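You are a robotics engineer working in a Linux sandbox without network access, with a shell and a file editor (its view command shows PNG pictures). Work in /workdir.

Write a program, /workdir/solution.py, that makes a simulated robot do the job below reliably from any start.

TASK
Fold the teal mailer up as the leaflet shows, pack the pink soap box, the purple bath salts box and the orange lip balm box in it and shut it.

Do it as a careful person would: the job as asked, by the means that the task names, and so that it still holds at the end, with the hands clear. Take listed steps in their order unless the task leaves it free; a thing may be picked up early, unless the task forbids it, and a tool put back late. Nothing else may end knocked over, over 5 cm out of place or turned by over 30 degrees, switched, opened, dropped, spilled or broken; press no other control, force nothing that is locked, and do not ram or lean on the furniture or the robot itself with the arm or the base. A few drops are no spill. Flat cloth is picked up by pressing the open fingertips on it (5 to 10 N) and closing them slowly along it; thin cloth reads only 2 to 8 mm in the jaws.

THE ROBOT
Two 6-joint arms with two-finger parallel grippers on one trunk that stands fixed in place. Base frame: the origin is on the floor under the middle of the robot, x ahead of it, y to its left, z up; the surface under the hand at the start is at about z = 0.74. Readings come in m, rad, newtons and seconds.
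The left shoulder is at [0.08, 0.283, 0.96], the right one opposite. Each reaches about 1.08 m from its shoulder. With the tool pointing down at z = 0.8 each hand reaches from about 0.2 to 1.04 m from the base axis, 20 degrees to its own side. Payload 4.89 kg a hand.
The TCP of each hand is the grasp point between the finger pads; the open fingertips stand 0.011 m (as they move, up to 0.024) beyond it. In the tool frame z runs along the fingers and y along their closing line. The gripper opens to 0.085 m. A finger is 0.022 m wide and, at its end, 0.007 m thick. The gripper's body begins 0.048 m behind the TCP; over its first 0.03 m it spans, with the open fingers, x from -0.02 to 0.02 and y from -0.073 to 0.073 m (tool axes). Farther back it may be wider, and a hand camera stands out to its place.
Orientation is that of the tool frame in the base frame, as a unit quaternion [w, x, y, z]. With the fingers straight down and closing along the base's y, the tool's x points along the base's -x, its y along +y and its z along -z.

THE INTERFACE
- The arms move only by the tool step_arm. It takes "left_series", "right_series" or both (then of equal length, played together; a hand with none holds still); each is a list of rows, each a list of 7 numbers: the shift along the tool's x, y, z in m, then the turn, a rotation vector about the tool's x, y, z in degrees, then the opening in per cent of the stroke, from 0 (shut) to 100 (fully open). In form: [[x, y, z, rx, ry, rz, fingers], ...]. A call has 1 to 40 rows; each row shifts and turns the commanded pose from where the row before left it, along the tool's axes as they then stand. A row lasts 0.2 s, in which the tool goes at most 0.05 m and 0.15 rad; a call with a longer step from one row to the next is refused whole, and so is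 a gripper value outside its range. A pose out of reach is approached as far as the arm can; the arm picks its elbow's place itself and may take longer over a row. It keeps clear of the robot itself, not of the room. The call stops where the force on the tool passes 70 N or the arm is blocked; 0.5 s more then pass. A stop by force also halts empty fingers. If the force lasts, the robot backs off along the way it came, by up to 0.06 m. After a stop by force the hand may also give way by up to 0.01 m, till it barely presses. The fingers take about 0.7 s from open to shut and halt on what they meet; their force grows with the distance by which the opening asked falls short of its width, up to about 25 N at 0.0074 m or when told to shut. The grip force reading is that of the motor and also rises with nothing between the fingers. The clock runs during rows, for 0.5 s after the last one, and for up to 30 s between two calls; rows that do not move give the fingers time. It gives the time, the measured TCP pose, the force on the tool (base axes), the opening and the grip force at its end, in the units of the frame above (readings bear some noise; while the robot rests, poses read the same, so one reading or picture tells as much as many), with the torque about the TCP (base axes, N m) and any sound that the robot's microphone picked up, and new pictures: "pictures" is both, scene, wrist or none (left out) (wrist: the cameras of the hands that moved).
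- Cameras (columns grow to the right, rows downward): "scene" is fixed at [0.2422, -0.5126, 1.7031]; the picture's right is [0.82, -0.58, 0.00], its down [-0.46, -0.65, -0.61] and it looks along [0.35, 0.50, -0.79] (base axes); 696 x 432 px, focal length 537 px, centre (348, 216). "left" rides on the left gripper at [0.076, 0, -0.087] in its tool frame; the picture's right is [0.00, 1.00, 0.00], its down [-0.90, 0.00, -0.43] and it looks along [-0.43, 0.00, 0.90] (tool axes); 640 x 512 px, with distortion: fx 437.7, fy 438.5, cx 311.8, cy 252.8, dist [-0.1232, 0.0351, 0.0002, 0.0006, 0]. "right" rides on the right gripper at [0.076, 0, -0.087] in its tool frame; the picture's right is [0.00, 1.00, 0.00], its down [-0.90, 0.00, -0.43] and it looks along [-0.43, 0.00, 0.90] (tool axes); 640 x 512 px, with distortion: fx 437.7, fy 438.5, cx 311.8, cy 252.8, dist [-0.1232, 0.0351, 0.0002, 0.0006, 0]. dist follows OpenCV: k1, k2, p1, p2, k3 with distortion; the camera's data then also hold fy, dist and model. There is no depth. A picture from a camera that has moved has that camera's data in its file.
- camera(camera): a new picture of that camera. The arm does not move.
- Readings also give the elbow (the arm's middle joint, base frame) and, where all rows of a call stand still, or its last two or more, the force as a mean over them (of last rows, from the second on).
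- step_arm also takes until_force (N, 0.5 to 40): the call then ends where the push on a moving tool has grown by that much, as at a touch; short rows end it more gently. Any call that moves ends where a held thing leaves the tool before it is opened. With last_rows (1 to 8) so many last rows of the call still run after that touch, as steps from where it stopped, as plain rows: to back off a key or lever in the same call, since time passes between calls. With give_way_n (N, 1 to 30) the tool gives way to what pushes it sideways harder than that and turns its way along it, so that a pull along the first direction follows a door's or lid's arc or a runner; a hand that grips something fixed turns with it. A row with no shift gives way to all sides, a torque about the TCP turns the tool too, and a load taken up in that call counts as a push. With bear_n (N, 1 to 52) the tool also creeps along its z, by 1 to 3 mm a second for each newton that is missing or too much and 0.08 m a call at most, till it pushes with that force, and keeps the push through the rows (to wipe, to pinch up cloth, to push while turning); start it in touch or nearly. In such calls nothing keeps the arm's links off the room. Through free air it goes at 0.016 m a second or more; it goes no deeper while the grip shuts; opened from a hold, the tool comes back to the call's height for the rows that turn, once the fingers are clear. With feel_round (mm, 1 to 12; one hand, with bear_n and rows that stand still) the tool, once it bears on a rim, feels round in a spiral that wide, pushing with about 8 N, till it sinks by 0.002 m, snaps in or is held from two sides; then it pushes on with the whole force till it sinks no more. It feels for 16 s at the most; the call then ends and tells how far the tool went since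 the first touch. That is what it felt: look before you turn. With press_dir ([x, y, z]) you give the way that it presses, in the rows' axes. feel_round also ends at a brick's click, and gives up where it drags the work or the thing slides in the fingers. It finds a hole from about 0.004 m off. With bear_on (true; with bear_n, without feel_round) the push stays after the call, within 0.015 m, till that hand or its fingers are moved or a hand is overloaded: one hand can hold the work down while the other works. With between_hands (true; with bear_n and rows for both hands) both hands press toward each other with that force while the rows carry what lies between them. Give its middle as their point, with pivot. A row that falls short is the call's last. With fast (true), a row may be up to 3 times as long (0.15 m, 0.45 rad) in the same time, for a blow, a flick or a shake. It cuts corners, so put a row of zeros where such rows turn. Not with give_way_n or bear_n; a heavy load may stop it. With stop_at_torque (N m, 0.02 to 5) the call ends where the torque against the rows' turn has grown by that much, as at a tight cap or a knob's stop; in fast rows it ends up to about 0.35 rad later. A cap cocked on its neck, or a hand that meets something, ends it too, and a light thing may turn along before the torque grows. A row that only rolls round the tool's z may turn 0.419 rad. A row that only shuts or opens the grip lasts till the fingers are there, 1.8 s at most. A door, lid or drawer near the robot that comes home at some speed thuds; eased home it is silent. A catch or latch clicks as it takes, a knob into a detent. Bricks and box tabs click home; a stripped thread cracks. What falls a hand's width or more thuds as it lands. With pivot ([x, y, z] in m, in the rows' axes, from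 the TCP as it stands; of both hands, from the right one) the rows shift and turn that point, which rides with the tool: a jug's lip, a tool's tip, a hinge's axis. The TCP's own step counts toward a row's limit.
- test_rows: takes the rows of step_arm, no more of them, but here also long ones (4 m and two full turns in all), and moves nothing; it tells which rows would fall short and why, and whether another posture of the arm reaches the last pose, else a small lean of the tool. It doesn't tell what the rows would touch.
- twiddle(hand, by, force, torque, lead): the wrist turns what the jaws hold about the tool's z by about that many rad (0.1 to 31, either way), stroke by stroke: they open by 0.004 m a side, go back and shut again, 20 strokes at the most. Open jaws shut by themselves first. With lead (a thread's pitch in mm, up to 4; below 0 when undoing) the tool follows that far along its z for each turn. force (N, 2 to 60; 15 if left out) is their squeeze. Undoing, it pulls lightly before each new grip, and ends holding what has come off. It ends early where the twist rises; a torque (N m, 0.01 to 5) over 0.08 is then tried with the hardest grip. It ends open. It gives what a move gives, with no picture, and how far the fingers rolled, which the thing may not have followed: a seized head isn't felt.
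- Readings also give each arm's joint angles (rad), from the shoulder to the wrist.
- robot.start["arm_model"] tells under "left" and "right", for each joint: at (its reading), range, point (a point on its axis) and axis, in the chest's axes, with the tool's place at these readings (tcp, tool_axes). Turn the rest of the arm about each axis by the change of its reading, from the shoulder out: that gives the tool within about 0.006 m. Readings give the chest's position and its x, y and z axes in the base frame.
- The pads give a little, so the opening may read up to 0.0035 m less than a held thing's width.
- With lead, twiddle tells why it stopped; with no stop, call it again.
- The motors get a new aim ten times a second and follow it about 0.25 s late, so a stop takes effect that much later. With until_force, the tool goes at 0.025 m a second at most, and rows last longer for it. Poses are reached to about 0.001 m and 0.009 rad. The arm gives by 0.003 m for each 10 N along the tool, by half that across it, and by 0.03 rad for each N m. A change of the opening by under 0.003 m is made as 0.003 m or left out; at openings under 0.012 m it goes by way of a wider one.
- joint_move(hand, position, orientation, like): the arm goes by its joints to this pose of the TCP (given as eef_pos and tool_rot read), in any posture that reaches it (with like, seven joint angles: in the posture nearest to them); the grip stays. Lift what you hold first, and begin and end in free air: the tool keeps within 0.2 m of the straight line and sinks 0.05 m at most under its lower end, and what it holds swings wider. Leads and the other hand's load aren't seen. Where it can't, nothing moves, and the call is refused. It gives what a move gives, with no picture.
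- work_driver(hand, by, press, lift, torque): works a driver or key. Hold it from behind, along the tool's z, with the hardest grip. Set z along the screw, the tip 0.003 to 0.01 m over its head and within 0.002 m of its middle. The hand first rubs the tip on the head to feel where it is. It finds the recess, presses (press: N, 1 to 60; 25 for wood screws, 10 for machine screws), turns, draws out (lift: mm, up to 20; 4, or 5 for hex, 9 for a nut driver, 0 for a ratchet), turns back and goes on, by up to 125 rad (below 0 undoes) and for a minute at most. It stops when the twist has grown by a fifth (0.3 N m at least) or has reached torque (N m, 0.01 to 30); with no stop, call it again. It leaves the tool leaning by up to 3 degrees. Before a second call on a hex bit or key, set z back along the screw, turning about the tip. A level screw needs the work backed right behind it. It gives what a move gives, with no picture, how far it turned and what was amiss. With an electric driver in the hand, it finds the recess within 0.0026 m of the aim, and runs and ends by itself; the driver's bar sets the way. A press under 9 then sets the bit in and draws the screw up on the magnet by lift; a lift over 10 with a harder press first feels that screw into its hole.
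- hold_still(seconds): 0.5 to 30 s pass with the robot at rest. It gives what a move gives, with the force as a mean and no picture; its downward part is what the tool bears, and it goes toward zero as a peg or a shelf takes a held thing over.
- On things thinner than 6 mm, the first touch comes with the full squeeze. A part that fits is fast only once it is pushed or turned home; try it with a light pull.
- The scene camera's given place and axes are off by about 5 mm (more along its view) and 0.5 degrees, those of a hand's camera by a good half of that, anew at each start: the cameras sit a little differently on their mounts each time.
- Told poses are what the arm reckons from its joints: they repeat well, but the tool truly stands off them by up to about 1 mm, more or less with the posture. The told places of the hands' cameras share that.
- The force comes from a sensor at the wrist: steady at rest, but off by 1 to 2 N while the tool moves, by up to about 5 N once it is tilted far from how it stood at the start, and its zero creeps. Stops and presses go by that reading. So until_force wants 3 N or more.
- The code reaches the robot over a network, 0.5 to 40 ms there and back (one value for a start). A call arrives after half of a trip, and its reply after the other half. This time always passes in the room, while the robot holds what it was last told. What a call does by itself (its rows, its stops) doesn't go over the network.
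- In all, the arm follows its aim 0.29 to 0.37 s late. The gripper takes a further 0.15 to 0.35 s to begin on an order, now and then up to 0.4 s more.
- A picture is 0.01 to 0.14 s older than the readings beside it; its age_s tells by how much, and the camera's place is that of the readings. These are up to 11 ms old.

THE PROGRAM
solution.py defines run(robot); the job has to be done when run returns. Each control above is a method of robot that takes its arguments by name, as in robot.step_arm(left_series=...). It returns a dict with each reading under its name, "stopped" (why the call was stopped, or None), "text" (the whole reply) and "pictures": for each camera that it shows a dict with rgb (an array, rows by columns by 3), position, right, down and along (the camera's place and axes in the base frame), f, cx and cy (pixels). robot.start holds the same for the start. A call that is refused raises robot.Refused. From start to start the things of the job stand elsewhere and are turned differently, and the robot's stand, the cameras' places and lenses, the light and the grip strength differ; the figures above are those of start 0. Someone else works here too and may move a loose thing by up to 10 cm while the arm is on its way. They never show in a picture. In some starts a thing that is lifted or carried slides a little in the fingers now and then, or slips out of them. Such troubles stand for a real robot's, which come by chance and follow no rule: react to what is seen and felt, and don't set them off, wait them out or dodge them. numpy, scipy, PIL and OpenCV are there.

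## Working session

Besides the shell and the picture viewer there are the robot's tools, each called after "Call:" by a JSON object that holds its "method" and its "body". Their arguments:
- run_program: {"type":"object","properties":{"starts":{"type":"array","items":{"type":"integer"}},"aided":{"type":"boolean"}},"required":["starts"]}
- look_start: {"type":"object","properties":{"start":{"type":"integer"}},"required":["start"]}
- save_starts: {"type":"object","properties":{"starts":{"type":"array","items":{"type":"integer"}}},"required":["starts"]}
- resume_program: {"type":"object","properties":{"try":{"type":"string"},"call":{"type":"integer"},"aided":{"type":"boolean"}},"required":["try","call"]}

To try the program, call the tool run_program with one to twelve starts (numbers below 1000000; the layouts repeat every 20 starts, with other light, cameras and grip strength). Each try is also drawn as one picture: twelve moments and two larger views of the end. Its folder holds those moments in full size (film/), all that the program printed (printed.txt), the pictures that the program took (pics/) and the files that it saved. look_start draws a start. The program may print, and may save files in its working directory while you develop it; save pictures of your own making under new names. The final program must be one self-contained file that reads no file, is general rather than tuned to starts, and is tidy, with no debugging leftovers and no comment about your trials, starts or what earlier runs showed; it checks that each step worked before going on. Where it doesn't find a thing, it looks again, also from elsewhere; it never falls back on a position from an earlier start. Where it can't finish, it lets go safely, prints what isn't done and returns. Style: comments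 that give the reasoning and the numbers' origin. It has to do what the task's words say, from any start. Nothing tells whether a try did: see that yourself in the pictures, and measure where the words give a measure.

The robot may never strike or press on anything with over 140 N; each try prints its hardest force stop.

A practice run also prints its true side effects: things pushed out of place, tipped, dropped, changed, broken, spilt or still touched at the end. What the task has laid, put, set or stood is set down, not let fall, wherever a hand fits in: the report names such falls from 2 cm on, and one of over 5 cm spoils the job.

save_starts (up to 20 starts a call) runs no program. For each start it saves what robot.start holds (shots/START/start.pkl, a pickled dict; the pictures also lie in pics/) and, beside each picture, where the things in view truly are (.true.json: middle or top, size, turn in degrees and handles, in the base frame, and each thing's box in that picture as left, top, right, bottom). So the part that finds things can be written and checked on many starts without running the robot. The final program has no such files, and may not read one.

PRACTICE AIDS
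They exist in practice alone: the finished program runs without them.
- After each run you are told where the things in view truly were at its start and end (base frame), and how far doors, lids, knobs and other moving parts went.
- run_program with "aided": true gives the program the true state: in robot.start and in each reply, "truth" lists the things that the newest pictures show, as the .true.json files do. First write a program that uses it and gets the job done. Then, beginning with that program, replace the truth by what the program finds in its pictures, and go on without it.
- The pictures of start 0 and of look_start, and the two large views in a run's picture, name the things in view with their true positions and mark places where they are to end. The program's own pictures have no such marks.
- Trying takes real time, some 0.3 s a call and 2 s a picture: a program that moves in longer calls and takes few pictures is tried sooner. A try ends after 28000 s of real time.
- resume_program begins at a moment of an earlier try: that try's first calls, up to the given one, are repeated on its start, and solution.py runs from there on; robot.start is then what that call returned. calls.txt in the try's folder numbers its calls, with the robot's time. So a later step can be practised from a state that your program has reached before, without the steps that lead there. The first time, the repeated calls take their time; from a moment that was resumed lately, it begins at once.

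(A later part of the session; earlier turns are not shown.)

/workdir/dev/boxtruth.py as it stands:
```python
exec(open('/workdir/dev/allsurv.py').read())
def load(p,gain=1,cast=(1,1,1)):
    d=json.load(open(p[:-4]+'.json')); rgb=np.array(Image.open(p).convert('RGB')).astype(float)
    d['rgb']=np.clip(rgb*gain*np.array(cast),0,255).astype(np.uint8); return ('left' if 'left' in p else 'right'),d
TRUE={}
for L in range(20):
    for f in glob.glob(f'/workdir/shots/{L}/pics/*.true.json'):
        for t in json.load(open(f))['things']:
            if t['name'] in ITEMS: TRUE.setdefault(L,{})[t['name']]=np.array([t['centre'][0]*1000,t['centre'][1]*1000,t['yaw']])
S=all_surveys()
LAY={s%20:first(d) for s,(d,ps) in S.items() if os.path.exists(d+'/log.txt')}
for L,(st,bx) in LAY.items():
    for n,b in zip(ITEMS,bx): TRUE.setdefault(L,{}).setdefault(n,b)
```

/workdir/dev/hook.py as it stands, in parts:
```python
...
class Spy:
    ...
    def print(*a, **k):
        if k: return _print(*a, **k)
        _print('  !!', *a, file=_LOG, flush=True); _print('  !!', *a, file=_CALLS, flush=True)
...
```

```bash
cd /workdir; dev/mk final; python3 -m pyflakes solution.py 2>&1 | head; grep -n -i -E 'start [0-9]|trial|earlier|run [0-9]|debug|todo|truth|open\(' solution.py | cut -c1-140; wc solution.py; (time timeout 560 python3 dev/findtest.py) 2>&1 | tail -16 | cut -c1-180
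```

```text
python3.13: No module named pyflakes
306:            trial = changed(by)
307:            return np.concatenate([((view.project(place(trial), trial) - target) * normal).sum(1)
336:    return (lambda trial: folded(panel_frames(trial), panels, flat)), along, 0.4 * ~fluting[shows]
411:            trial = {**start, **{name: start[name] + count * step for name, step in move.items()}}
412:            lid_sunk = trial['back wall'] + trial['lid'] > max(182, start['back wall'] + start['lid'])
413:            if count and not lid_sunk and all(-20 < trial[name] < 115 for name in move if name in HINGES):
414:                score = agreement(trial, views)
416:                    state, best = trial, score
504:        def placed(trial, points=place):
505:            return points @ turn(Z, trial['yaw']).T + (trial['x'], trial['y'], trial['z'])
509:        return (lambda trial: placed(trial, place[shows])), along[shows] @ axes.T, None
  1757  13095 101253 solution.py
purple 152 missed 0 bad 1 time 0.8 err95 [5.  5.7 0.9] score [0. 0. 0. 0.]
   bad 2/006_r(1 10 0 s0.00)
orange 120 missed 0 bad 4 time 0.5 err95 [4.  5.3 0.8] score [0. 0. 0. 0.]
   bad 0/006_r(2 9 0 s0.00) 0/010_r(1 8 0 s0.00) 102/354_rc(22 2 0 s0.00) 105/320_rc(31 46 0 s0.00)
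pink s 135 missed 0 bad 5 time 0.7 err95 [5.3 5.  0.8] score [0. 0. 0. 0.]
   bad 11/459_lc(15 85 45 s0.00) 111/460_lc(12 83 45 s0.00) 151/461_lc(10 86 44 s0.00) 251/470_lc(12 86 45 s0.00) 36/367_lc(60 62 44 s0.00)

real	2m36.223s
user	5m3.613s
sys	0m3.044s
```

```bash
cd /workdir; grep -n -w guess src/*.py | cut -c1-120; sed -i 's/\btrial\b/varied/g' src/3_vision.py; grep -n -w varied src/*.py | wc -l; dev/mk final; python3 -c "
import ast;ast.parse(open('/workdir/solution.py').read())"; awk 'length>130' solution.py | wc -l; cp solution.py dev/solution_083.py
```

```text
src/3_vision.py:249:        guess = {**state, **{name: state[name] + share * (value - state[name]) for name, value in ex
src/3_vision.py:250:        guess = improve(search_pose(guess, views, span, spin), views, POSE_MOVES * 2, 4, 0)
src/3_vision.py:251:        guess = fit_edges(guess, POSE_SPREAD, views, mailer_outline, (6, 3))
src/3_vision.py:252:        guess = improve(improve(guess, views, changing, 10, 5), views, POSE_MOVES + changing, 4, 2)
src/3_vision.py:253:        fits.append(fit_edges(guess, spread, views, mailer_outline, (5, 3)))
11
4
```

Call:
{"method": "run_program", "body": {"starts": [187,269]}}

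```text
start 187: the program ran to its end; ended at 188 s after 97 calls; force stops 5, the hardest at 83 N; side effects: none; picture: runs/083_start187/film.png
truly, at the start (base frame, m): teal mailer middle [0.408, 0.163, 0.741], turned -93.0 degrees; pink soap box middle [0.625, 0.359, 0.75], turned -13.0 degrees; teal mailer inside top [0.412, 0.162, 0.743], turned -93.0 degrees; purple bath salts box middle [0.574, -0.062, 0.749], turned -116.0 degrees; orange lip balm box middle [0.615, -0.217, 0.749], turned 144.0 degrees; teal mailer left lid wing middle [0.59, 0.26, 0.741], turned to 0.0 degrees (shut 90.0, open 0.0); teal mailer left back ear middle [0.502, 0.273, 0.741], turned to 0.0 degrees (shut 90.0, open 0.0); teal mailer tuck flap middle [0.668, 0.149, 0.741], turned to -0.0 degrees (shut 90.0, open 0.0); teal mailer right inner wall middle [0.398, -0.034, 0.741], turned to 0.0 degrees (shut 90.0, open 0.0); teal mailer right lid wing middle [0.579, 0.048, 0.741], turned to 0.0 degrees (shut 90.0, open 0.0); teal mailer right back ear middle [0.49, 0.043, 0.741], turned to 0.0 degrees (shut 90.0, open 0.0); teal mailer lid middle [0.585, 0.154, 0.741], turned to -0.0 degrees (shut 90.0, open 0.0); teal mailer left inner wall middle [0.418, 0.36, 0.741], turned to 0.0 degrees (shut 90.0, open 0.0); teal mailer right wall top middle [0.4, 0.001, 0.741], turned to 0.0 degrees (shut 90.0, open 0.0); teal mailer left wall top middle [0.416, 0.324, 0.741], turned to 0.0 degrees (shut 90.0, open 0.0); teal mailer right outer wall middle [0.402, 0.037, 0.741], turned to -0.0 degrees (shut 90.0, open 0.0)
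truly, at the end (base frame, m): teal mailer middle [0.453, 0.167, 0.741], turned -91.0 degrees; pink soap box middle [0.625, 0.359, 0.75], turned -13.0 degrees; teal mailer inside top [0.457, 0.167, 0.743], turned -91.0 degrees; purple bath salts box middle [0.574, -0.062, 0.749], turned -116.0 degrees; orange lip balm box middle [0.615, -0.217, 0.749], turned 144.0 degrees; teal mailer right front ear middle [0.364, 0.052, 0.742], turned to 0.0 degrees (shut 90.0, open 0.0); teal mailer left front ear middle [0.366, 0.282, 0.742], turned to 0.0 degrees (shut 90.0, open 0.0); teal mailer right outer wall middle [0.452, 0.041, 0.742], turned to 0.0 degrees (shut 90.0, open 0.0); teal mailer left outer wall middle [0.454, 0.293, 0.742], turned to 0.0 degrees (shut 90.0, open 0.0); teal mailer front wall middle [0.364, 0.167, 0.741], turned to -0.0 degrees (shut 90.0, open 0.0); teal mailer right wall top middle [0.451, 0.005, 0.742], turned to -0.0 degrees (shut 90.0, open 0.0); teal mailer left wall top middle [0.454, 0.328, 0.742], turned to -0.0 degrees (shut 90.0, open 0.0); teal mailer right inner wall middle [0.451, -0.031, 0.742], turned to -0.0 degrees (shut 90.0, open 0.0); teal mailer left inner wall middle [0.454, 0.364, 0.742], turned to -0.0 degrees (shut 90.0, open 0.0); teal mailer right back ear middle [0.539, 0.051, 0.742], turned to 0.0 degrees (shut 90.0, open 0.0); teal mailer left back ear middle [0.541, 0.281, 0.742], turned to 0.1 degrees (shut 90.0, open 0.0)
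truly, parts that move: teal mailer left lid wing turns from 90 (shut) to 0 (open) degrees: 0 at the start, 0 to 0 on the way, 0 at the end; teal mailer left back ear turns from 90 (shut) to 0 (open) degrees: 0 at the start, 0 to 0.1 on the way, 0.1 at the end; teal mailer tuck flap turns from 90 (shut) to 0 (open) degrees: -0 at the start, -0 to -0 on the way, -0 at the end; teal mailer right inner wall turns from 90 (shut) to 0 (open) degrees: 0 at the start, 0 to 0 on the way, -0 at the end; teal mailer right lid wing turns from 90 (shut) to 0 (open) degrees: 0 at the start, 0 to 0 on the way, 0 at the end; teal mailer right back ear turns from 90 (shut) to 0 (open) degrees: 0 at the start, 0 to 0 on the way, 0 at the end; teal mailer lid turns from 90 (shut) to 0 (open) degrees: -0 at the start, -0 to -0 on the way, 0 at the end; teal mailer left inner wall turns from 90 (shut) to 0 (open) degrees: 0 at the start, 0 to 0 on the way, -0 at the end
fold the front wall up: stopped in row 5 (left hand): the force on the tool passed its limit at 70 N (the readings are from after the stop); the commanded pose is now the measured one
fold the front wall up: stopped in row 4 (left hand): the force on the tool passed its limit at 83 N (the readings are from after the stop); the commanded pose is now the measured one
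fold the front wall up: stopped in row 3 (left hand): the force on the tool passed its limit at 77 N (the readings are from after the stop); the commanded pose is now the measured one
fold the front wall up: stopped in row 3 (left hand): the force on the tool passed its limit at 77 N (the readings are from after the stop); the commanded pose is now the measured one
fold the front wall up: stopped in row 4 (left hand): the force on the tool passed its limit at 75 N (the readings are from after the stop); the commanded pose is now the measured one
Stopped: could not fold the front wall up. Not done: fold the front wall up, fold the back wall up, bring the mailer into reach, fold the right ears in, fold the left ears in, lock the right wall, lock the left wall, bring the mailer into reach, pack the purple bath salts box, pack the orange lip balm box, pack the pink soap box, bring the mailer into reach, fold the right wing in, fold the left wing in, fold the flap in, shut the lid.

start 269: the program ran to its end; ended at 982 s after 436 calls; force stops 0; side effects: none; picture: runs/083_start269/film.png
truly, at the start (base frame, m): teal mailer middle [0.74, 0.166, 0.741], turned -111.0 degrees; pink soap box middle [0.866, 0.461, 0.75], turned -21.0 degrees; teal mailer inside top [0.744, 0.165, 0.743], turned -111.0 degrees; purple bath salts box middle [0.755, -0.046, 0.749], turned -83.0 degrees; orange lip balm box middle [0.831, -0.187, 0.749], turned -31.0 degrees; teal mailer left front ear middle [0.701, 0.305, 0.741], turned to -0.0 degrees (shut 90.0, open 0.0); teal mailer right inner wall middle [0.668, -0.017, 0.741], turned to 0.0 degrees (shut 90.0, open 0.0); teal mailer right wall top middle [0.681, 0.016, 0.741], turned to 0.0 degrees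 (shut 90.0, open 0.0); teal mailer front wall middle [0.658, 0.199, 0.741], turned to 0.0 degrees (shut 90.0, open 0.0); small folded green t-shirt middle [0.703, -0.403, 0.771], turned -89.0 degrees; teal mailer right outer wall middle [0.694, 0.049, 0.741], turned to -0.0 degrees (shut 90.0, open 0.0); small folded blue t-shirt middle [0.701, -0.4, 0.75], turned -91.0 degrees; teal mailer right back ear middle [0.78, 0.027, 0.741], turned to 0.0 degrees (shut 90.0, open 0.0); teal mailer left outer wall middle [0.786, 0.284, 0.741], turned to -0.0 degrees (shut 90.0, open 0.0); teal mailer left wall top middle [0.8, 0.317, 0.741], turned to 0.0 degrees (shut 90.0, open 0.0); teal mailer left inner wall middle [0.812, 0.35, 0.741], turned to 0.0 degrees (shut 90.0, open 0.0)
truly, at the end (base frame, m): teal mailer middle [0.595, 0.025, 0.741], turned -81.0 degrees; teal mailer left wall top middle [0.581, 0.114, 0.806], turned to 93.2 degrees (shut 90.0, open 0.0); teal mailer right wall top middle [0.609, -0.064, 0.806], turned to 93.4 degrees (shut 90.0, open 0.0); teal mailer lid middle [0.595, 0.025, 0.806], turned to 89.7 degrees (shut 90.0, open 0.0); teal mailer left lid wing middle [0.583, 0.106, 0.782], turned to 90.1 degrees (shut 90.0, open 0.0); teal mailer right lid wing middle [0.608, -0.056, 0.782], turned to 89.0 degrees (shut 90.0, open 0.0); teal mailer left inner wall middle [0.582, 0.11, 0.774], turned to 86.2 degrees (shut 90.0, open 0.0); teal mailer left outer wall middle [0.581, 0.117, 0.774], turned to 89.6 degrees (shut 90.0, open 0.0); teal mailer right front ear middle [0.578, -0.069, 0.773], turned to 89.5 degrees (shut 90.0, open 0.0); teal mailer tuck flap middle [0.542, 0.017, 0.776], turned to 89.9 degrees (shut 90.0, open 0.0);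 teal mailer right inner wall middle [0.609, -0.06, 0.774], turned to 86.0 degrees (shut 90.0, open 0.0); teal mailer front wall middle [0.539, 0.016, 0.774], turned to 89.2 degrees (shut 90.0, open 0.0); teal mailer right outer wall middle [0.61, -0.067, 0.774], turned to 89.6 degrees (shut 90.0, open 0.0); teal mailer back wall middle [0.65, 0.034, 0.774], turned to 91.1 degrees (shut 90.0, open 0.0)
truly, parts that move: teal mailer left front ear turns from 90 (shut) to 0 (open) degrees: -0 at the start, -6 to 146.1 on the way, 89.5 at the end; teal mailer right inner wall turns from 90 (shut) to 0 (open) degrees: 0 at the start, 0 to 122.3 on the way, 86 at the end; teal mailer right wall top turns from 90 (shut) to 0 (open) degrees: 0 at the start, -0.6 to 94.6 on the way, 93.4 at the end; teal mailer front wall turns from 90 (shut) to 0 (open) degrees: 0 at the start, 0 to 137.9 on the way, 89.2 at the end; teal mailer right outer wall turns from 90 (shut) to 0 (open) degrees: -0 at the start, -0 to 92.9 on the way, 89.6 at the end; teal mailer right back ear turns from 90 (shut) to 0 (open) degrees: 0 at the start, -6.1 to 139.9 on the way, 89.5 at the end; teal mailer left outer wall turns from 90 (shut) to 0 (open) degrees: -0 at the start, -0 to 90.4 on the way, 89.6 at the end; teal mailer left wall top turns from 90 (shut) to 0 (open) degrees: 0 at the start, 0 to 94.3 on the way, 93.2 at the end
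pack the pink soap box: stopped in row 5 (left hand): the held thing left the tool; the commanded pose is now the measured one
pack the pink soap box: stopped in row 5 (left hand): the held thing left the tool; the commanded pose is now the measured one
The mailer is folded, packed and shut.
```

```bash
cd /workdir; sed -n '/def hold_floor/,/def fold_back/p' src/6_job.py; sed -n '/^class Swing/,/^def /p' src/5_ways.py; sed -n 18,60p runs/083_start187/calls.txt | tr '\n' ';'; cat dev/x_*.py | head -0; ls dev
```

```text
    def hold_floor(self, holder, start):
        """One hand holds the floor from its own side, while the other one waits at start. Once a side is
        locked, the front and back walls stand upright, and only the shut fingers fit between them."""
        side, (place, width) = SIDE[holder], (30, 0) if holder in self.locked else (38, 24)
        axes = tool(-90 + 90 * side, 18 * side, -3)
        self.hands.move_both({holder: [Pose(np.array([90 * side, -45, 290]), axes, width), Pose(np.array([70 * side, -30, 180])),
                                       Pose(np.array([(place + 14) * side, -16, 70]))],
                              OTHER[holder]: [Pose(np.array([-200 * side, -45, 290]), start.axes, 0), start]})
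        self.hands.hold(holder, np.array([place * side, 0, CARD]), axes, width)
        self.look_again(OTHER[holder])

    def open_ears(self, hand):
        return [] if hand in self.locked else [end for end in ('back', 'front') if self.state[f'{hand} {end} ear'] < 66]

    def fold_ears(self, hand):
        hands, side, ends = self.hands, SIDE[hand], self.open_ears(hand)
        self.expected = {f'{hand} {end} ear': 80 for end in ends}
        self.hold_floor(OTHER[hand], Pose(np.array([190 * side, -30, 150]), tool(-90 + 90 * side)))
        for name in ends:
            end, wall = (1 if name == 'back' else -1), np.clip(self.state[name + ' wall'], 76, 90)
            way = [ear_pose(side, end, wall, angle) for angle in np.linspace(-15 if end > 0 else -28, 146, 13)]
            tip, axes, _ = way[0]
            if end > 0:
                hands.move(hand, [Pose(np.array([175 * side, 20, 70]), axes, 0)])
                hands.move(hand, [Pose(np.array([170 * side, tip[1], 45]))] + way, step=15)
            else:
                hands.move(hand, [Pose(np.array([135 * side, -60, 100]), axes, 0)])
                hands.move(hand, [Pose(tip + 50 * Z)] + way, step=15)
            hands.wait(3)
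            back_off = [ear_pose(side, end, wall, angle) for angle in (110, 70)]
            hands.move(hand, back_off + [Pose(back_off[-1].tip + (45 * side, -10 * end, 60))])

    def lift_outer_wall(self, hand, outer, rolled):
        """An inner crease that has been bent far is too soft to lift the outer wall by a push.
        Pinched between the fingers, the inner wall takes the outer one along all the same."""
        hands, side, slope = self.hands, SIDE[hand], max(outer + rolled, 65)
        above = pinch_pose(side, outer, outer + rolled, 40, 80)
        hands.move(hand, [above._replace(tip=above.tip + 30 * Z), above, pinch_pose(side, outer, outer + rolled, 40),
                          pinch_pose(side, outer, slope, 14)], step=15)
        hands.grip(hand, 0)
        hands.move(hand, [pinch_pose(side, angle, np.interp(angle, (outer, 60), (slope, 98)), 0) for angle in steps(outer, 88, 4)])
        hands.move(hand, [pinch_pose(side, angle, 98, 0) for angle in steps(88, 50, 8)])
        hands.grip(hand, 30)
        hands.move(hand, [pinch_pose(side, 50, 98, 30, 85), Pose(np.array([190 * side, 0, 140]), width=0)])

    def raise_side(self, hand, outer, rolled):
        """Stand the outer wall up, with the inner finger on the inner wall. Gives that one's angle."""
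        hands, side = self.hands, SIDE[hand]
        if outer + rolled < 24:
            swing = Swing(161.7 * side * U, side * U, 67, -90)
            hands.move(hand, [Pose(np.array([235 * side, 0, 80]))])
            if outer + rolled < 9:      # more than 8 N on the flat panels would buckle them upward at a crease
                self.scoop(hand, swing, [(15, 8), (38, 12)])
            keys = [(8, 25, 5, 30), (22, 25, 7, 30), (45, 25, 15, 30)]
            self.bend(hand, swing, keys, max(8, outer + rolled - 4), 76, 22)
            outer, rolled = 0, 33
        elif outer < 30 and rolled > 42:
            self.lift_outer_wall(hand, outer, rolled)
            outer = 48
        if rolled > 82:                 # it has been rolled before, and swings under the inner finger by itself
            outside = backing_pose(side, outer, 9)
            way, rolled = [backing_pose(side, angle) for angle in steps(outer, 91, 3.5)], 115
        else:
            outer, curls = min(outer, RAISED - 3), np.linspace(max(rolled, 33 - outer), max(rolled + 18, CURL), 9)
            way, rolled = [raise_pose(side, outer, angle) for angle in curls], curls[-1]
            way += [raise_pose(side, angle, rolled) for angle in steps(outer, RAISED, 3.5)]
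            outside = way[0]._replace(tip=way[0].tip + 26 * side * U)
        hands.move(hand, [outside._replace(tip=outside.tip + 70 * Z), outside])
        hands.move(hand, way, step=8)
        if self.card_at(hand, grid(side * np.arange(125, 146, 5), np.arange(-45, -14, 10), [CARD])):
            raise Blocked('the outer wall has stayed down')
        return rolled

    def fold_side(self, hand):
        """Raise the outer wall, roll the inner wall over the ears and press its tabs into the floor."""
        hands, side, holder = self.hands, SIDE[hand], OTHER[hand]
        outer, top, inner = (self.state[f'{hand} {name}'] for name in SIDE_PANELS[:3])
        self.expected = {f'{hand} {name}': angle for name, angle in zip(SIDE_PANELS, (outer, top, max(inner, 45 - top)))}
        self.hold_floor(holder, Pose(np.array([220 * side, 0, 170]), tool(-90)))
        rolled = self.raise_side(hand, outer, top + inner)
        self.expected = {**{f'{hand} {name}': 90 for name in SIDE_PANELS}, 'front wall': 89, 'back wall': 88}
        hands.clicked = False
        try:
            for _ in range(3):
                hands.move(hand, [roll_pose(side, angle) for angle in steps(rolled, 133, 5)])
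                if holder not in self.locked:
                    self.hold_ears(holder)
                self.press_home(hand)
                if hands.clicked:
                    break
                rolled = 160
        finally:                    # a wall that springs against both fingers would take the mailer up with them
            hands.grip(hand, STROKE)
            hands.move(hand, [side_pose(side, (side * hands.tip(hand)[0], height), 0, STROKE) for height in (60, 110)], step=12)
        self.look()
        # A wall that is not held by its tabs springs back to about 50 degrees.
        if self.state[hand + ' outer wall'] > 78 and (hands.clicked or outer > 78):
            self.locked.add(hand)
            held = {f'{hand} {name}': 90 for name in SIDE_PANELS}
            if holder in self.locked:
                held.update({'front wall': 89.5, 'back wall': 89.5})
            self.state.update(held)
            self.free -= set(held)

    def hold_ears(self, hand):
        """The front and back walls lean out, which lifts their ears into the way of the wall top. Two
        fingers on the other two ears draw both walls in until the ears stand on the floor, at 92 degrees.
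        Then they give back 4, since beyond 91 the walls themselves are in the wall top's way."""
        hands, side = self.hands, SIDE[hand]
        walls = np.clip([self.state['front wall'], self.state['back wall']], 60, 84)
        first = chamfer_pose(side, *walls)
        hands.move(hand, hands.rising(hand, 60) + [Pose(np.array([70 * side, -10, 130]), first.axes, first.width)]
                   + [Pose(first.tip + z * Z) for z in (35, 9, 5)])
        hands.press(hand, 14, rows=6)
        sunk = (hands.tip(hand) - first.tip) * Z
        poses = [chamfer_pose(side, *walls + share * (97 - walls)) for share in steps(0, 1, 4 / (194 - walls.sum()))]
        poses += [chamfer_pose(side, angle, angle) for angle in (95, 93, 93)]
        for pose in poses:          # one call each, since the fingers follow their orders late
            hands.move(hand, [pose._replace(tip=pose.tip + sunk)])

    def press_home(self, hand):
        """Finish the roll and pinch the two walls together, which puts the tabs over their slots. The
        palm then presses the wall top down; against the friction that takes up to 50 N."""
        hands, side, holder = self.hands, SIDE[hand], OTHER[hand]
        hands.move(hand, [roll_pose(side, angle) for angle in steps(133, 172, 3)]
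                   + [side_pose(side, (88, 24), 0, 13, PALM_LEAN), side_pose(side, (90, 24), 0, 5, PALM_LEAN), Pose()])
        hands.move(holder, hands.rising(holder, 100) + [Pose(np.array([-150 * side, -40, 180]))])
        hands.grip(hand, 13)        # the mailer is free now, and lines itself up with the fingers
        hands.grip(hand, 5)
        if 7.5 < hands.opening(hand) < 12.5:    # three layers of card; wider, the wall top sits on an ear
            for force in (35, 51, 51, 51):
                hands.press(hand, force, rows=7)
                if hands.clicked and force > 50:
                    break
        hands.grip(hand, 24)
        hands.move(hand, [Pose(hands.tip(hand, felt=True) + 12 * lid_dir(PALM_LEAN))], step=10)

    # -------------------------------------------------------------- the boxes

    def standing_card(self):
        """Points on the edges of the card that stands up, and one far away in case there is none."""
        card = folded(panel_frames(self.state), EDGE_PANEL, EDGE_PLACE)
        return np.vstack([card[card[:, 2] > 20], 1e4 * U])

    def hindrance(self, hand, pose, name):
        """By how many mm a hand's pose is out of reach, or too near the room's wall or other things."""
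        tip, axes, width = pose
        wrist = tip - 266 * axes[:, 2]
        fingers = tip + grid([-11, 11], [-width / 2 - 10, width / 2 + 10], [0]) @ axes.T
        body = tip + HAND_OUTLINE @ axes.T
        # The next two joints, 45 mm in radius, lie 110 mm toward the robot and up to 170 mm to the arm's side.
        joints = wrist + 110 * np.cross(V, axes[:, 2]) - np.outer((0, 85, 170), SIDE[hand] * V)
        # The hand comes from above, so card that stands beside or over a part of it is in its way.
        # The mailer is so light that it is pushed off unfelt: being near it counts threefold.
        card = self.standing_card()
        gap = min(np.hypot(cdist(part[:, :2], card[:, :2]), np.maximum(part[:, 2:] - card[:, 2], 0)).min() - bulk
                  for part, bulk in ((body, 0), (joints, 30)))
        others = np.vstack([box_rim(other, place) for other, place in self.loose.items()
                            if other != name and tip[2] < 30] + [1e4 * U])
        roll = nearest(bearing(axes[:, 0]) - 180 - 30 * SIDE[hand], 0, 360)
        return sum(max(0, excess) for excess in (
            np.linalg.norm(wrist - SHOULDER[hand]) - 875, 330 - tip[0], abs(roll) - 160,
            max(wrist[1] + (180 if hand == LEFT else 60), body[:, 1].max()) + 20 - self.table.wall,
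            8 - cdist(fingers[:, :2], others[:, :2]).min(),
            3 * (25 - gap), 3 * (55 - cdist([tip], card).min()),
            (10 - self.table.clearance(body).min()) / 2, (55 - self.table.clearance(tip)) * (tip[2] >= 30)))

    def carrying_hindrance(self, hand, way, name):
        """The hindrances every 30 mm or 20 degrees along a way through these poses in the room, added up."""
        total = 0
        for a, b in zip(way, way[1:]):
            count = 1 + int(max(np.linalg.norm(b.tip - a.tip) / 30, abs(self.hands.split_turn(hand, a.axes, b.axes)[1]) / 20))
            total += sum(self.hindrance(hand, pose, name) for pose in self.hands.rows(hand, a, b, count)[1])
        return total

    def grasps(self, name, pose, hands, quarters=range(4), leans=(0, 15, -15, 28, -28)):
        """Ways to take a box, the best first: (hindrance, hand, axes, the width between the fingers)."""
        item, options = ITEMS[name], []
        for hand, quarter, lean in product(hands, quarters, leans):
            axes, span = leaning(pose[2] + 90 * quarter, lean), item.length if quarter % 2 else item.width
            hindrance = self.hindrance(hand, Pose(np.array([*pose[:2], 8]), axes, min(span + 24, STROKE)), name)
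            hindrance += 20 * sum(np.linalg.norm(old.tip[:2] - pose[:2]) < 20 and np.trace(old.axes.T @ axes) > 2.9
                                  for old in self.balked)       # the same place, and within 18 degrees
            reach = np.linalg.norm(pose[:2] - SHOULDER[hand][:2])
            options.append((10 * hindrance + abs(lean) + span + 10 * axes[0, 0] + reach / 20, hindrance, hand, axes, span))
        return [option[1:] for option in sorted(options, key=lambda option: option[0])]

    def packing_grasp(self, name, pose):
        """The grasp across the box's width that suits the mailer, by the hand on its side, if there is one."""
        middle = self.state['y'] if self.locked else self.work_places()[2, 1]
        grasp = self.grasps(name, pose, [RIGHT if pose[1] < middle - INSIDE else LEFT], (0, 2), [LID_LEAN])[0]
        return grasp if grasp[0] < 3 else None

    def step_aside(self, hand):
        self.hands.work_in()
        self.hands.move(hand, [Pose(np.array([420, -310 * SIDE[hand], 300]), tool(180), 0)])

    def look_at_box(self, name):
        """Find a box anew from close by, just before it is taken; if it is gone, search the table.
        Of two views from different sides, one is clear of glare and of the upright lid."""
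        for _ in range(3):
            x, y, _ = self.loose[name]
            hand = RIGHT if y < self.table.wall - 650 else LEFT
            self.step_aside(OTHER[hand])
            views = []
            for eye in ((min(x - 130, 720), y), (min(x - 50, 640), y + 55 * np.sign(y - self.state['y']))):
                views += self.pictures({hand: ((x, y, 0), np.array([eye[0], min(eye[1], self.table.wall - 260), 390]))})
            if not (self.find_box(name, views, (x, y), 130)
                    or any(self.find_box(name, self.overview(shift), (650, 50), 600) for shift in (0, 50))):
                raise GiveUp(f'could not find the {name}')
            if np.linalg.norm(self.loose[name][:2] - (x, y)) < 50:      # else it was not in the picture's middle
                break
        return self.loose[name]

    def pick(self, name, hand, axes, span):
        """Take a box by its sides, the fingertips 5 mm off the table. Gives the tips' height."""
        hands, place = self.hands, np.array([*self.loose[name][:2], 0])
        width = min(span + 24, STROKE)
        low = 5 + 11 * abs(axes[2, 0]) + tip_length(span) - tip_length(width)    # they reach out as they close
        self.step_aside(OTHER[hand])
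        above = place + 60 * unit((SHOULDER[hand] - place) * (1, 1, 0))     # an arm reaches less far high up
        hands.move(hand, [Pose(above + 250 * Z, axes, width), Pose(place + 120 * Z), Pose(place + 60 * Z), Pose(place + (low + 22) * Z)])
        if hands.move(hand, [Pose(place + low * Z)], step=5, touch=8):
            self.balked.append(Pose(place, axes))
            raise Blocked('the fingers met something above the table')
        hands.grip(hand, span - SQUEEZE)
        if not span - SQUEEZE + 1.6 < hands.opening(hand) < span + 4:
            raise Blocked('the box is not between the fingers')
< truncated lines 230-268 >
...3 * (np.minimum(off_card[0], 70) - off_card.min(0))))
        options = []
        for index, spin in product(np.argsort(cost)[:300], (0, 45, -45, 90, -90)):
            if options and cost[index] > min(options)[0]:
                break
            way = [Pose(np.array([*pose[:2], LOW]), axes, span), Pose(np.array([*spots[index], LOW]), turn(Z, spin) @ axes, span)]
            hindrance = (self.hindrance(hand, Pose(np.array([*spots[index], 8]), way[1].axes, STROKE), name)
                         + self.carrying_hindrance(hand, way, name) / 2)
            # A place from which the box cannot be packed means one more move; once the tray stands, a useless one.
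            awkward = not self.packing_grasp(name, np.array([*spots[index], pose[2] + spin]))
            options.append((cost[index] + 50 * hindrance + (600 if self.locked else 150) * awkward + abs(spin) / 5, index, spin))
        _, index, spin = min(options)
        height = self.pick(name, hand, axes, span)
        start, rest = self.hands.tip(hand), np.array([*spots[index], height])
        self.deliver(name, hand, [Pose(start + 30 * Z, axes), Pose(rest + 30 * Z, turn(Z, spin) @ axes)], rest, span + 16)
        self.loose[name][2] += spin

    def make_room(self, name):
        """A box has come to lie too near the tray to be taken. Move the tray to its left or right, whichever
        way is free, until the wing (130 mm from the middle) is clear of the hand (96 mm round the box)."""
        start, tray = pose_of(self.state), grid(np.linspace(-93, 93, 7), np.linspace(-58, 58, 5), [0])
        rims = np.vstack([box_rim(other, pose)[:, :2] for other, pose in self.loose.items()])

        def cost(place):
            passed = self.swept(tray, [start, place])[len(tray):]
            return abs(place[1] - start[1]) - 50 * min(10, cdist(passed, rims).min() - 20, self.table.clearance(passed).min())

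        self.moved_for = name
        self.hands.work_in(*start)
        self.pull(min((np.array([start[0], self.loose[name][1] + by, start[2]]) for by in (250, -250)), key=cost))

    def place_inside(self, name):
        """The boxes lie side by side. The first two go as near to a side wall as the fingers allow, and
        the last one into the middle of the gap. Gives the place along u, and the room to spare there."""
        half = ITEMS[name].width / 2
        places = np.arange(half + 14 - INSIDE, INSIDE - 14 - half + 1)
        spare = np.full(len(places), 99.0)
        for other, pose in self.packed.items():
            rim = box_rim(other, pose)[:, 0]
            spare = np.minimum(spare, np.maximum(rim.min() - places, places - rim.max()) - half)
        merit = spare if len(self.packed) == len(ITEMS) - 1 else 100 * np.minimum(spare, 8) + np.abs(places + 0.1)
        return places[np.argmax(merit)], spare[np.argmax(merit)]

    def way_in(self, name, hand, first):
        """The way of a held box from its first pose round the wing to the mailer's side. It stays low,
        where a slip does no harm, and turns the hand where there is room for that."""
        side, level, options = SIDE[hand], leaning(-90, LID_LEAN), []
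        for wide, dv, turns in product({max(250, side * first.tip[0]), 250, 220, 290}, (0, -50, 50, -100), range(3)):
            places = (side * wide, first.tip[1] + dv), (side * wide, -15), (side * 220, -15)
            way = [first] + [Pose(np.array([*place, LOW]), level if k >= turns else first.axes, first.width)
                             for k, place in enumerate(places)]
            length = np.linalg.norm(np.diff([pose.tip for pose in way], axis=0), axis=1).sum()
            hindrance = self.carrying_hindrance(hand, [self.hands.in_room(pose) for pose in way], name)
            options.append((hindrance + length / 50 + turns / 2, way))
        return min(options, key=lambda option: option[0])[1]

    def pack(self, name):
        hands = self.hands
        if self.find_inside(name) or self.note_inside(name, self.look_at_box(name)):
            return
        pose, mailer = self.loose[name], pose_of(self.state)
        grasp = self.packing_grasp(name, pose)
        if not grasp:
            if np.hypot(*(pose - mailer)[:2]) < 240 and self.grasps(name, pose, list(SIDE))[0][0] > 5:
                return self.make_room(name)
            return self.set_aside(name, cKDTree(carried(SPOT_PLACE, mailer)[:, :2]))
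        _, hand, axes, span = grasp
        u, spare = self.place_inside(name)
        height = self.pick(name, hand, axes, span)
        hands.work_in(*pose_of(self.state))
        way = self.way_in(name, hand, Pose(hands.tip(hand) * (1, 1, 0) + LOW * Z, hands.frame.T @ axes, hands.width[hand]))
        # Near a side wall the hand leans away from it. The box then lands on its lower edge, and drops
        # flat as the fingers open. Where no gap is left, it is laid on the others.
        side, lean, level = SIDE[hand], -np.sign(u) * np.interp(abs(u), (15, 45), (0, 18)), way[-1].axes
        rest = np.array([u + np.sign(lean) * span / 2 * (1 - cos(lean)) + height * sin(lean), 2,
                         CARD + span / 2 * abs(sin(lean)) + height * cos(lean) + 18 * (spare < 0)])
        axes = turn(V, lean) @ level
        way += [Pose(np.array([160 * side, -15, 98]), level), Pose(np.array([0.8 * rest[0], -12, 98]), axes)]
        self.deliver(name, hand, way, rest, span + 4 + 0.4 * abs(lean))
        hands.move(hand, [Pose(rest - 25 * axes[:, 2]), Pose(np.array([0, -20, 100]), level),
                          Pose(np.array([40 * side, -60, 180]))])
        self.look()
        self.find_inside(name)

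    def find_inside(self, name):
        """On the dark card a box scores 1.4 and more even in glare, a cut edge of the card up to 0.9."""
        found = find_item(ITEMS[name], self.views, self.state, pose_of(self.state)[:2], 90, least=1.2)
        return found is not None and self.note_inside(name, found)

    def note_inside(self, name, found):
        """Count a box as packed if this pose of it lies within the walls."""
        pose = pose_of(self.state)
        u, v, _ = np.array([*(found[:2] - pose[:2]), 0]) @ turn(Z, pose[2])
        if abs(u) < 80 and abs(v) < 45:
            self.packed[name] = np.array([u, v, found[2] - pose[2]])
            self.loose.pop(name, None)
        return name in self.packed

    # -------------------------------------------------------------- shutting the lid

    def pinch_front(self, holder, start):
        """One hand takes the front wall between its fingers, while the other one waits at start."""
        hands, side, v = self.hands, SIDE[holder], -56.5 - 45 * cos(self.state['front wall'])
        hands.move_both({holder: [Pose(np.array([90 * side, v - 25, 290]), tool(-90 + 90 * side, 20 * side), 24),
                                  Pose(np.array([70 * side, v - 25, 130]))],
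                         OTHER[holder]: [Pose(start.tip * (1, 1, 0) + 290 * Z, start.axes, 0), start]})
        hands.move(holder, [Pose(np.array([44 * side, v, 80])), Pose(np.array([32 * side, v, 46]))], step=25)
        hands.grip(holder, 0)

    def release_front(self, holder):
        """Leave toward the robot, or the fingers' linkage would brush a wing."""
        self.hands.grip(holder, 24)
        tip, side = self.hands.tip(holder), SIDE[holder]
        self.hands.move(holder, [Pose(tip + (10 * side, 0, 30)), Pose(tip + (20 * side, -35, 60))])

    def fold_wing(self, hand):
        """A wing under 82 degrees would land on the side wall; up to 95 does no harm."""
        hands, side, lid = self.hands, SIDE[hand], Lid(self.state)
        self.expected = {hand + ' wing': 90}
        self.pinch_front(OTHER[hand], Pose(np.array([230 * side, -20, 150]), tool(-90 + 120 * side)))
        first = lid.wing_pose(side, -22)
        hands.move(hand, [Pose(np.array([230 * side, first.tip[1] + 10, 140]), first.axes), first]
                   + [lid.wing_pose(side, angle) for angle in steps(-22, 160, 8)])
        hands.wait(3)
        hands.move(hand, [lid.wing_pose(side, angle) for angle in steps(160, 65, 16)] + [Pose(np.array([200 * side, -30, 150]))])
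        self.release_front(OTHER[hand])

    def fold_flap(self):
        hands, lid, angle = self.hands, Lid(self.state), self.state['flap']
        self.expected = {'flap': 55}
        edge = lid.flap_pose(angle).tip
        self.pinch_front(RIGHT, Pose(np.array([-160, 0, 290]), tool(-90)))
        hands.move(LEFT, [Pose(edge + 35 * Z), Pose(edge + 4 * Z)])
        hands.move(LEFT, [Pose(edge - 6 * Z)], step=3)
        hands.move(LEFT, [lid.flap_pose(a) for a in steps(angle + 12, 112, 4)])
        back_off = [lid.flap_pose(a) for a in steps(112, 55, 14)]
        hands.move(LEFT, back_off + [Pose(back_off[-1].tip + 40 * Z)])
        self.release_front(RIGHT)

    def hold_right_wall(self, start):
        """The right hand presses on the wall top beside the lid, while the left one waits at start."""
        holding = tool(0, 25)
        self.hands.move_both({LEFT: [start._replace(tip=np.array([-80, -40, 300]))],
                              RIGHT: [Pose(np.array([170, -60, 290]), holding, 24), Pose(np.array([150, -35, 130]))]})
        self.hands.hold(RIGHT, np.array([98.5, -30, 64]), holding, 24, force=20)

    def raise_lid(self):
        """A lid that has come down without shutting is bent back by the flap's edge, to begin again."""
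        lid, keys = Lid(self.state), [(0, 40, 10, STROKE), (60, 30, 16, 60), (110, 20, 16, 40)]
        lever = (lid.edge - lid.hinge)[1:] * (-1, 1)
        swing, angle = Swing(lid.hinge - 10 * U - CARD / 2 * Z, -V, np.hypot(*lever), -180), bearing(lever)
        self.expected = {'lid': 8}
        self.hold_right_wall(swing.outside(keys, angle - 4))
        self.bend(LEFT, swing, keys, angle - 4, angle + lid.angle + 45, angle + lid.angle - 25)
        self.hands.move(RIGHT, self.hands.rising(RIGHT, 90))

    def shut_lid(self):
        """The flap has to be bent to 122 degrees to pass inside the front wall. Once its edge is 20 mm in,
        the front finger lets go and the rear one presses the lid down; the wings and the flap hold it."""
        hands, lid, flap = self.hands, Lid(self.state), self.state['flap'] - 5
        self.expected = {'lid': 89, 'flap': 90, 'left wing': 89, 'right wing': 89}
        first = lid.press_pose(55, 22, 70) if lid.tucked else lid.corner_pose(lid.angle, flap, radius=40, slack=10)
        self.hold_right_wall(first)
        hands.move(LEFT, [Pose(first.tip + 70 * Z), Pose(first.tip + 30 * Z), first])
        if not lid.tucked:
            hands.move(LEFT, [lid.corner_pose(lid.angle, a, 0, np.interp(a, (50, 110), (40, 36)), np.interp(a, (100, 112), (10, 0)))
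                              for a in steps(flap, 112, 6.5)])
            hands.move(LEFT, [lid.corner_pose(a, np.interp(a, (0, 40), (112, 122)), np.interp(a, (0, 60), (0, 30)),
                                              np.interp(a, (55, 72), (36, 28))) for a in steps(lid.angle, 72, 3.5)])
            hands.move(LEFT, [lid.press_pose(73, 22, 42, 80)])
        hands.move(LEFT, [lid.press_pose(a, np.interp(a, (74, 88), (22, 15)), 70) for a in steps(73, 92, 2)])
        hands.wait(3)
        hands.move(LEFT, [Pose(hands.tip(LEFT) + 30 * Z)], step=8)
        hands.move(RIGHT, hands.rising(RIGHT, 90))
        hands.wait(4)               # a lid that is going to creep open has time to show it


def run(robot):
    job, left_to_do = Job(robot), []
    try:
        job.survey()
        left_to_do = job.stages()
        while left_to_do:
            job.work_through(left_to_do[0])
            left_to_do.pop(0)
        print('The mailer is folded, packed and shut.')
    except (GiveUp, robot.Refused) as why:
        job.withdraw()
        undone = [step.name for stage in left_to_do for step in stage if not step.done()]
        print(f'Stopped: {why}. Not done: {", ".join(undone) or "the whole job"}.')
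class Swing:
    """A panel that turns up about a level hinge, and the poses of a finger at its free edge."""

    def __init__(self, hinge, outward, radius, camera):
        self.hinge, self.outward, self.radius, self.camera = hinge + CARD / 2 * Z, outward, radius, camera

    def toward(self, angle):
        return self.outward * cos(angle) + Z * sin(angle)

    def edge(self, angle, inward):
        return self.hinge + self.radius * self.toward(angle) + inward * self.toward(angle + 90)

    def against_edge(self, angle):
        """Shut fingertips (5 mm to a side) with their outer face on the edge's upper corner."""
        return self.edge(angle, CARD / 2) - CARD * Z + 5 * self.outward

    def under_edge(self, keys, angle):
        """The edge lies on the inner face of one open finger. keys: rows of (angle, the tool's tilt,
        how far the finger reaches past the edge, the opening)."""
        angles, *columns = zip(*keys)
        tilt, depth, width = (np.interp(angle, angles, column) for column in columns)
        end = self.edge(angle, -CARD / 2) - depth * self.toward(max(angle, 90 - tilt))
        return Pose(end + width / 2 * self.toward(180 - tilt), tool(self.camera, *tilt * self.outward[:2]), width)

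    def arc(self, keys, start, end, size):
        return [self.under_edge(keys, angle) for angle in steps(start, end, size)]

    def outside(self, keys, angle):
        """The same pose, drawn back till the fingertip passes the edge on its way down or up."""
        tip, axes, width = self.under_edge(keys, angle)
        overlap = (self.edge(angle, -CARD / 2) - tip) @ self.outward + width / 2 * axes[2, 2]
        return Pose(tip + (max(overlap, 0) + 7) * self.outward, axes, width)


def ear_pose(side, end, wall, angle):
18 30.5 s step_arm;19 30.5 s camera;20 30.6 s camera;21 33.1 s step_arm;22 33.1 s camera;23 33.2 s camera;24 36.5 s step_arm;25 36.6 s camera;26 36.6 s camera;27 42.2 s step_arm;28 42.2 s camera;29 42.3 s camera;30 46.9 s step_arm;31 46.9 s camera;32 47.0 s camera;33 54.0 s step_arm;34 55.2 s step_arm;35 57.1 s step_arm;36 58.6 s step_arm;37 59.8 s step_arm;38 61.1 s step_arm;39 63.3 s step_arm;40 65.8 s step_arm;41 67.2 s step_arm;42 69.7 s step_arm;43 74.2 s step_arm;44 74.2 s camera;45 74.2 s camera;46 82.3 s step_arm;47 83.5 s step_arm;48 85.4 s step_arm;49 86.9 s step_arm;50 88.1 s step_arm;51 89.4 s step_arm;52 91.6 s step_arm;53 94.1 s step_arm;54 95.2 s step_arm;55 97.7 s step_arm;56 102.1 s step_arm;57 102.1 s camera;58 102.2 s camera;59 110.3 s step_arm;60 111.6 s step_arm;2_model_079.py
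3_vision_075.py
3_vision_079.py
6_job_079.py
6_job_081.py
L
allsurv.py
aside.py
asidemc.py
base0.py
base1.py
base2.py
boxtruth.py
c2.py
chk.py
close_ok.py
dat.py
e.py
e1.py
ed.py
edit.py
find2.py
findtest.py
geo.py
hook.py
inside.py
it.py
lib.py
mk
mock.py
mockall
model.py
near.pkl
pack_old.py
packed.py
pk.py
pw.py
sheet.py
showfit.py
solution_070.py
solution_075.py
solution_079.py
solution_083.py
st.py
st2.py
st3.py
tabletest.py
tb.py
vs.py
vt.py
vv
vz.py
x_lock.py
x_slip.py
x_split.py
x_t1.py
```

View /workdir/runs/083_start187/film.png

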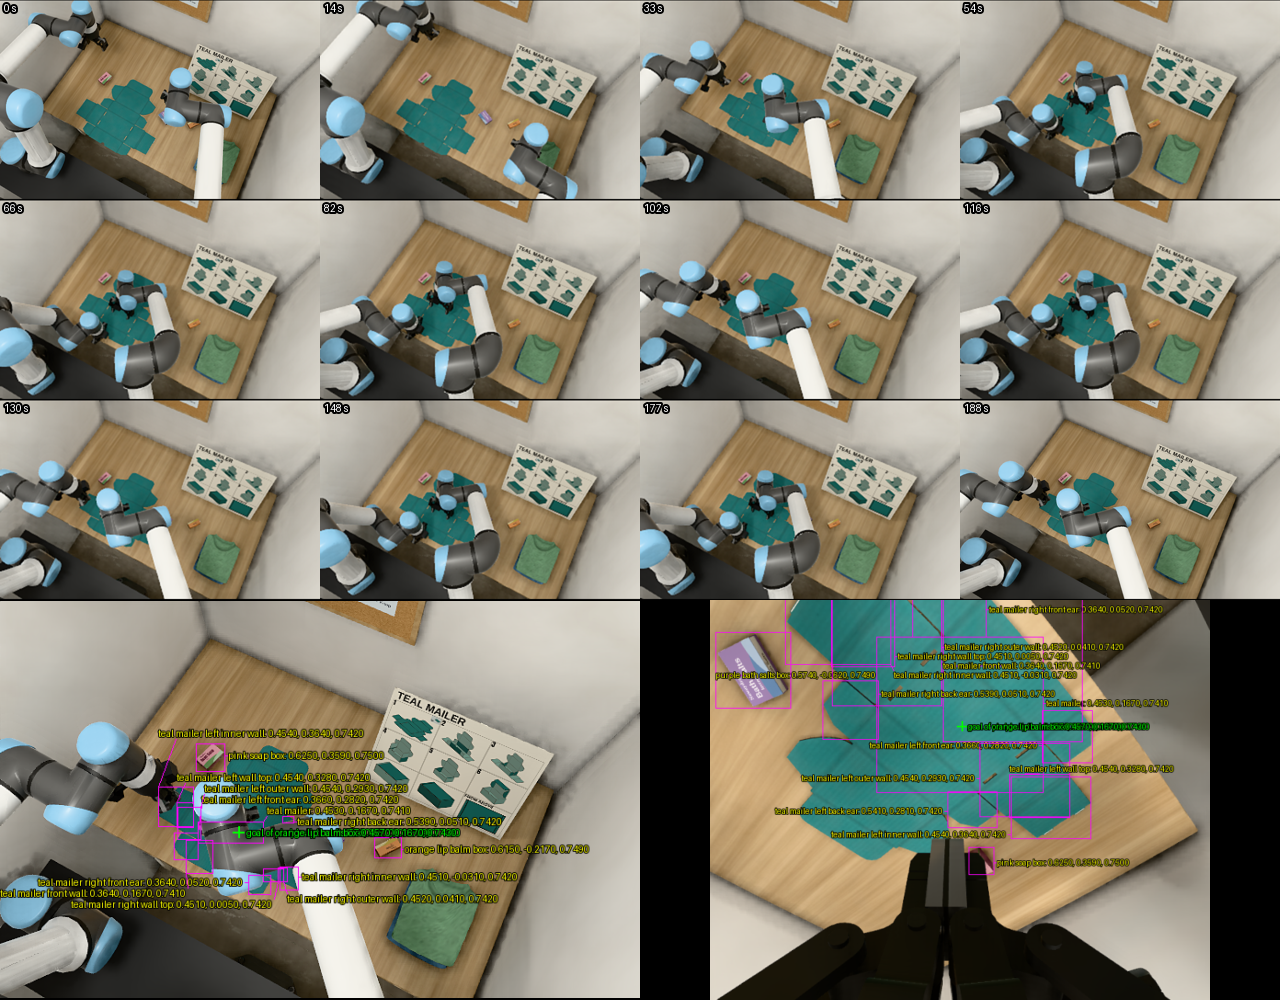

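```bash
cd /workdir; cat > dev/fn <<'E'
#!/usr/bin/env python3
"""dev/fn NAME..: print these functions of src"""
import ast,sys,glob
for f in sorted(glob.glob('/workdir/src/*.py')):
    s=open(f).read()
    for n in ast.walk(ast.parse(s)):
        if isinstance(n,(ast.FunctionDef,ast.ClassDef)) and n.name in sys.argv[1:]: print('\n'.join(s.split('\n')[n.lineno-1:n.end_lineno])+'\n')
E
chmod +x dev/fn; dev/fn scoop bend fold_front; grep -A22 'fold the front wall' runs/069_start33/moves.txt | cut -c1-150 | head -18
```

```text
    def scoop(self, hand, swing, legs):
        """Flat card leaves no room for a finger under it. So the fingertips ride on the table, press on
        the cut edge and carry it up by friction; the crease keeps a little of that. legs: (angle, N)."""
        hands, start = self.hands, swing.against_edge(0) + 4 * swing.outward
        hands.move(hand, [Pose(start + 40 * Z, tool(swing.camera), 0)] + [Pose(start + z * Z) for z in (14, 7, 3)], step=30)
        hands.press(hand, 5, rows=9)       # half a millimetre higher, the fingertips would ride over the card
        hands.press(hand, 9, rows=14, direction=-swing.outward, stay=False)     # meet the stiff edge gently
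        if legs[0][1] > 9:
            hands.press(hand, legs[0][1] + 1, rows=8, direction=-swing.outward, stay=False)
        angle = 0
        for goal, force in legs:
            off = hands.tip(hand) - swing.against_edge(angle)
            hands.move(hand, [Pose(swing.against_edge(a) + off) for a in steps(angle, goal, 3)], bear=(force, -swing.outward))
            angle = goal
        hands.move(hand, [Pose(swing.against_edge(a) + (2 + 0.2 * (angle - a)) * swing.outward) for a in steps(angle, 5, 6)])

    def bend(self, hand, swing, keys, start, end, rest):
        """Turn a panel from start to end by its edge, and follow it back till it has come to rest."""
        hands = self.hands
        self.get_under(hand, swing, keys, start)
        hands.move(hand, swing.arc(keys, start, end, 3))
        hands.wait(3)
        outside = swing.outside(keys, rest)
        hands.move(hand, swing.arc(keys, end, rest, 6) + [outside, Pose(outside.tip + 55 * Z)])

    def fold_front(self):
        hands, angle = self.hands, self.state['front wall']
        self.expected = {'front wall': 78}
        # The holder leans back out of the wall's way; far out on the table only the left arm can.
        hand, holder = (LEFT, RIGHT) if self.state['x'] < 560 else (RIGHT, LEFT)
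        side, holding = SIDE[hand], tool(90, 0, 25)
        swing = Swing(np.array([22 * side, -56.5, 0]), -V, 65, -90 + 90 * side)
        hands.move_both({hand: [Pose(np.array([120 * side, -110, 290]), tool(swing.camera), 0),
                                Pose(np.array([22 * side, -135, 110]))],
                         holder: [Pose(np.array([-90 * side, 20, 290]), tool(90), STROKE),
                                  Pose(np.array([0, 25, 80]), holding)]})
        hands.hold(holder, np.array([0, 20, CARD]), holding, STROKE, brace=-3)
        if angle < 9:
            self.scoop(hand, swing, [(38, 12)])
        # Beyond 142 degrees the ears' feet would meet the side panels.
        keys = [(8, 30, 5, 30), (20, 30, 13, 30), (55, 30, 16, 30), (90, 30, 16, 28), (142, 42, 16, 24)]
        self.bend(hand, swing, keys, max(8, angle - 4), 142, 66)

== fold the front wall up [69] 115s
[70] 122s fold_front: L(-21.1 -136.0 109.9) F(-0.3 -0.5 -0.1) R(-0.4 17.7 68.4) F(0.3 0.0 -0.8) | M(1 -0 0) 
[71] 123s hold: R(-0.1 21.0 39.9) F(0.7 -0.2 -1.5) | M(1 -0 0) 
[72] 125s hold: R(-0.5 20.9 11.3) F(0.1 -0.1 -0.8) | M(1 -0 0) 
[73] 126s hold: R(-0.6 21.0 6.5) F(7.3 -9.2 33.2) | M(1 -0 0) 
[74] 128s hold: R(-0.3 20.9 6.4) F(-1.2 -0.2 32.9) | M(1 -0 0) 
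[75] 129s hold: R(-0.3 20.9 6.4) F(2.1 0.3 35.7) | M(1 -0 0) 
[76] 131s scoop: L(-21.7 -131.2 3.1) F(-0.8 -1.0 -0.2) R(-0.3 20.9 6.4) F(2.3 -0.2 36.0) | M(1 -0 0) 
[77] 134s scoop: L(-21.0 -131.7 -0.2) F(-1.0 -0.9 5.6) R(-0.3 20.9 6.4) F(2.4 0.2 35.6) | M(1 -0 0) 
[78] 136s scoop: L(-21.6 -126.3 -0.2) F(-2.1 -11.5 8.9) R(-0.3 20.9 6.4) F(1.8 0.7 35.3) | M(1 -0 0) 
[79] 139s scoop: L(-21.5 -112.2 38.1) F(-0.1 -0.5 -0.3) R(-0.4 20.9 6.4) F(2.1 0.2 35.9) | M(1 -0 -0) F=9 
[80] 141s scoop: L(-22.1 -134.6 5.4) F(-0.3 -0.5 -0.7) R(-0.4 20.9 6.4) F(2.2 0.3 36.0) | M(1 -0 -0) 
[81] 144s get_under: L(-22.2 -105.9 11.5) F(-2.0 0.5 -2.4) w30.0 R(-0.4 20.9 6.4) F(1.8 -0.1 35.9) | M(1 -0 -0) 
[82] 152s bend: L(-22.4 -19.0 50.3) F(-3.2 -2.5 -0.4) w24.8 R(-0.4 21.0 6.3) F(2.2 0.2 35.1) | M(1 -0 -0) F=125 
[83] 154s bend: L(-22.3 -11.8 42.9) F(-3.5 -3.5 3.5) w24.8 R(-0.4 21.0 6.3) F(2.3 0.4 35.2) | M(1 -0 -0) F=137 LFe=-5 RFe=-5 
[84] 158s bend: R(-0.3 21.0 6.3) F(2.3 0.2 35.4) | M(1 -0 -0) 
[85] 162s bend: L(-21.4 -78.2 107.0) F(-1.8 0.7 -1.6) w27.5 R(-0.3 21.0 6.3) F(2.3 0.2 35.4) | M(1 -0 -0) F=78 LFe=-1 RFe=-1 
[86] 165s withdraw: L(-20.9 -78.1 264.0) F(-1.5 0.1 -2.5) w27.5 R(2.3 19.2 261.8) F(0.8 0.6 -0.3) | M(2 -1 0) 
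```

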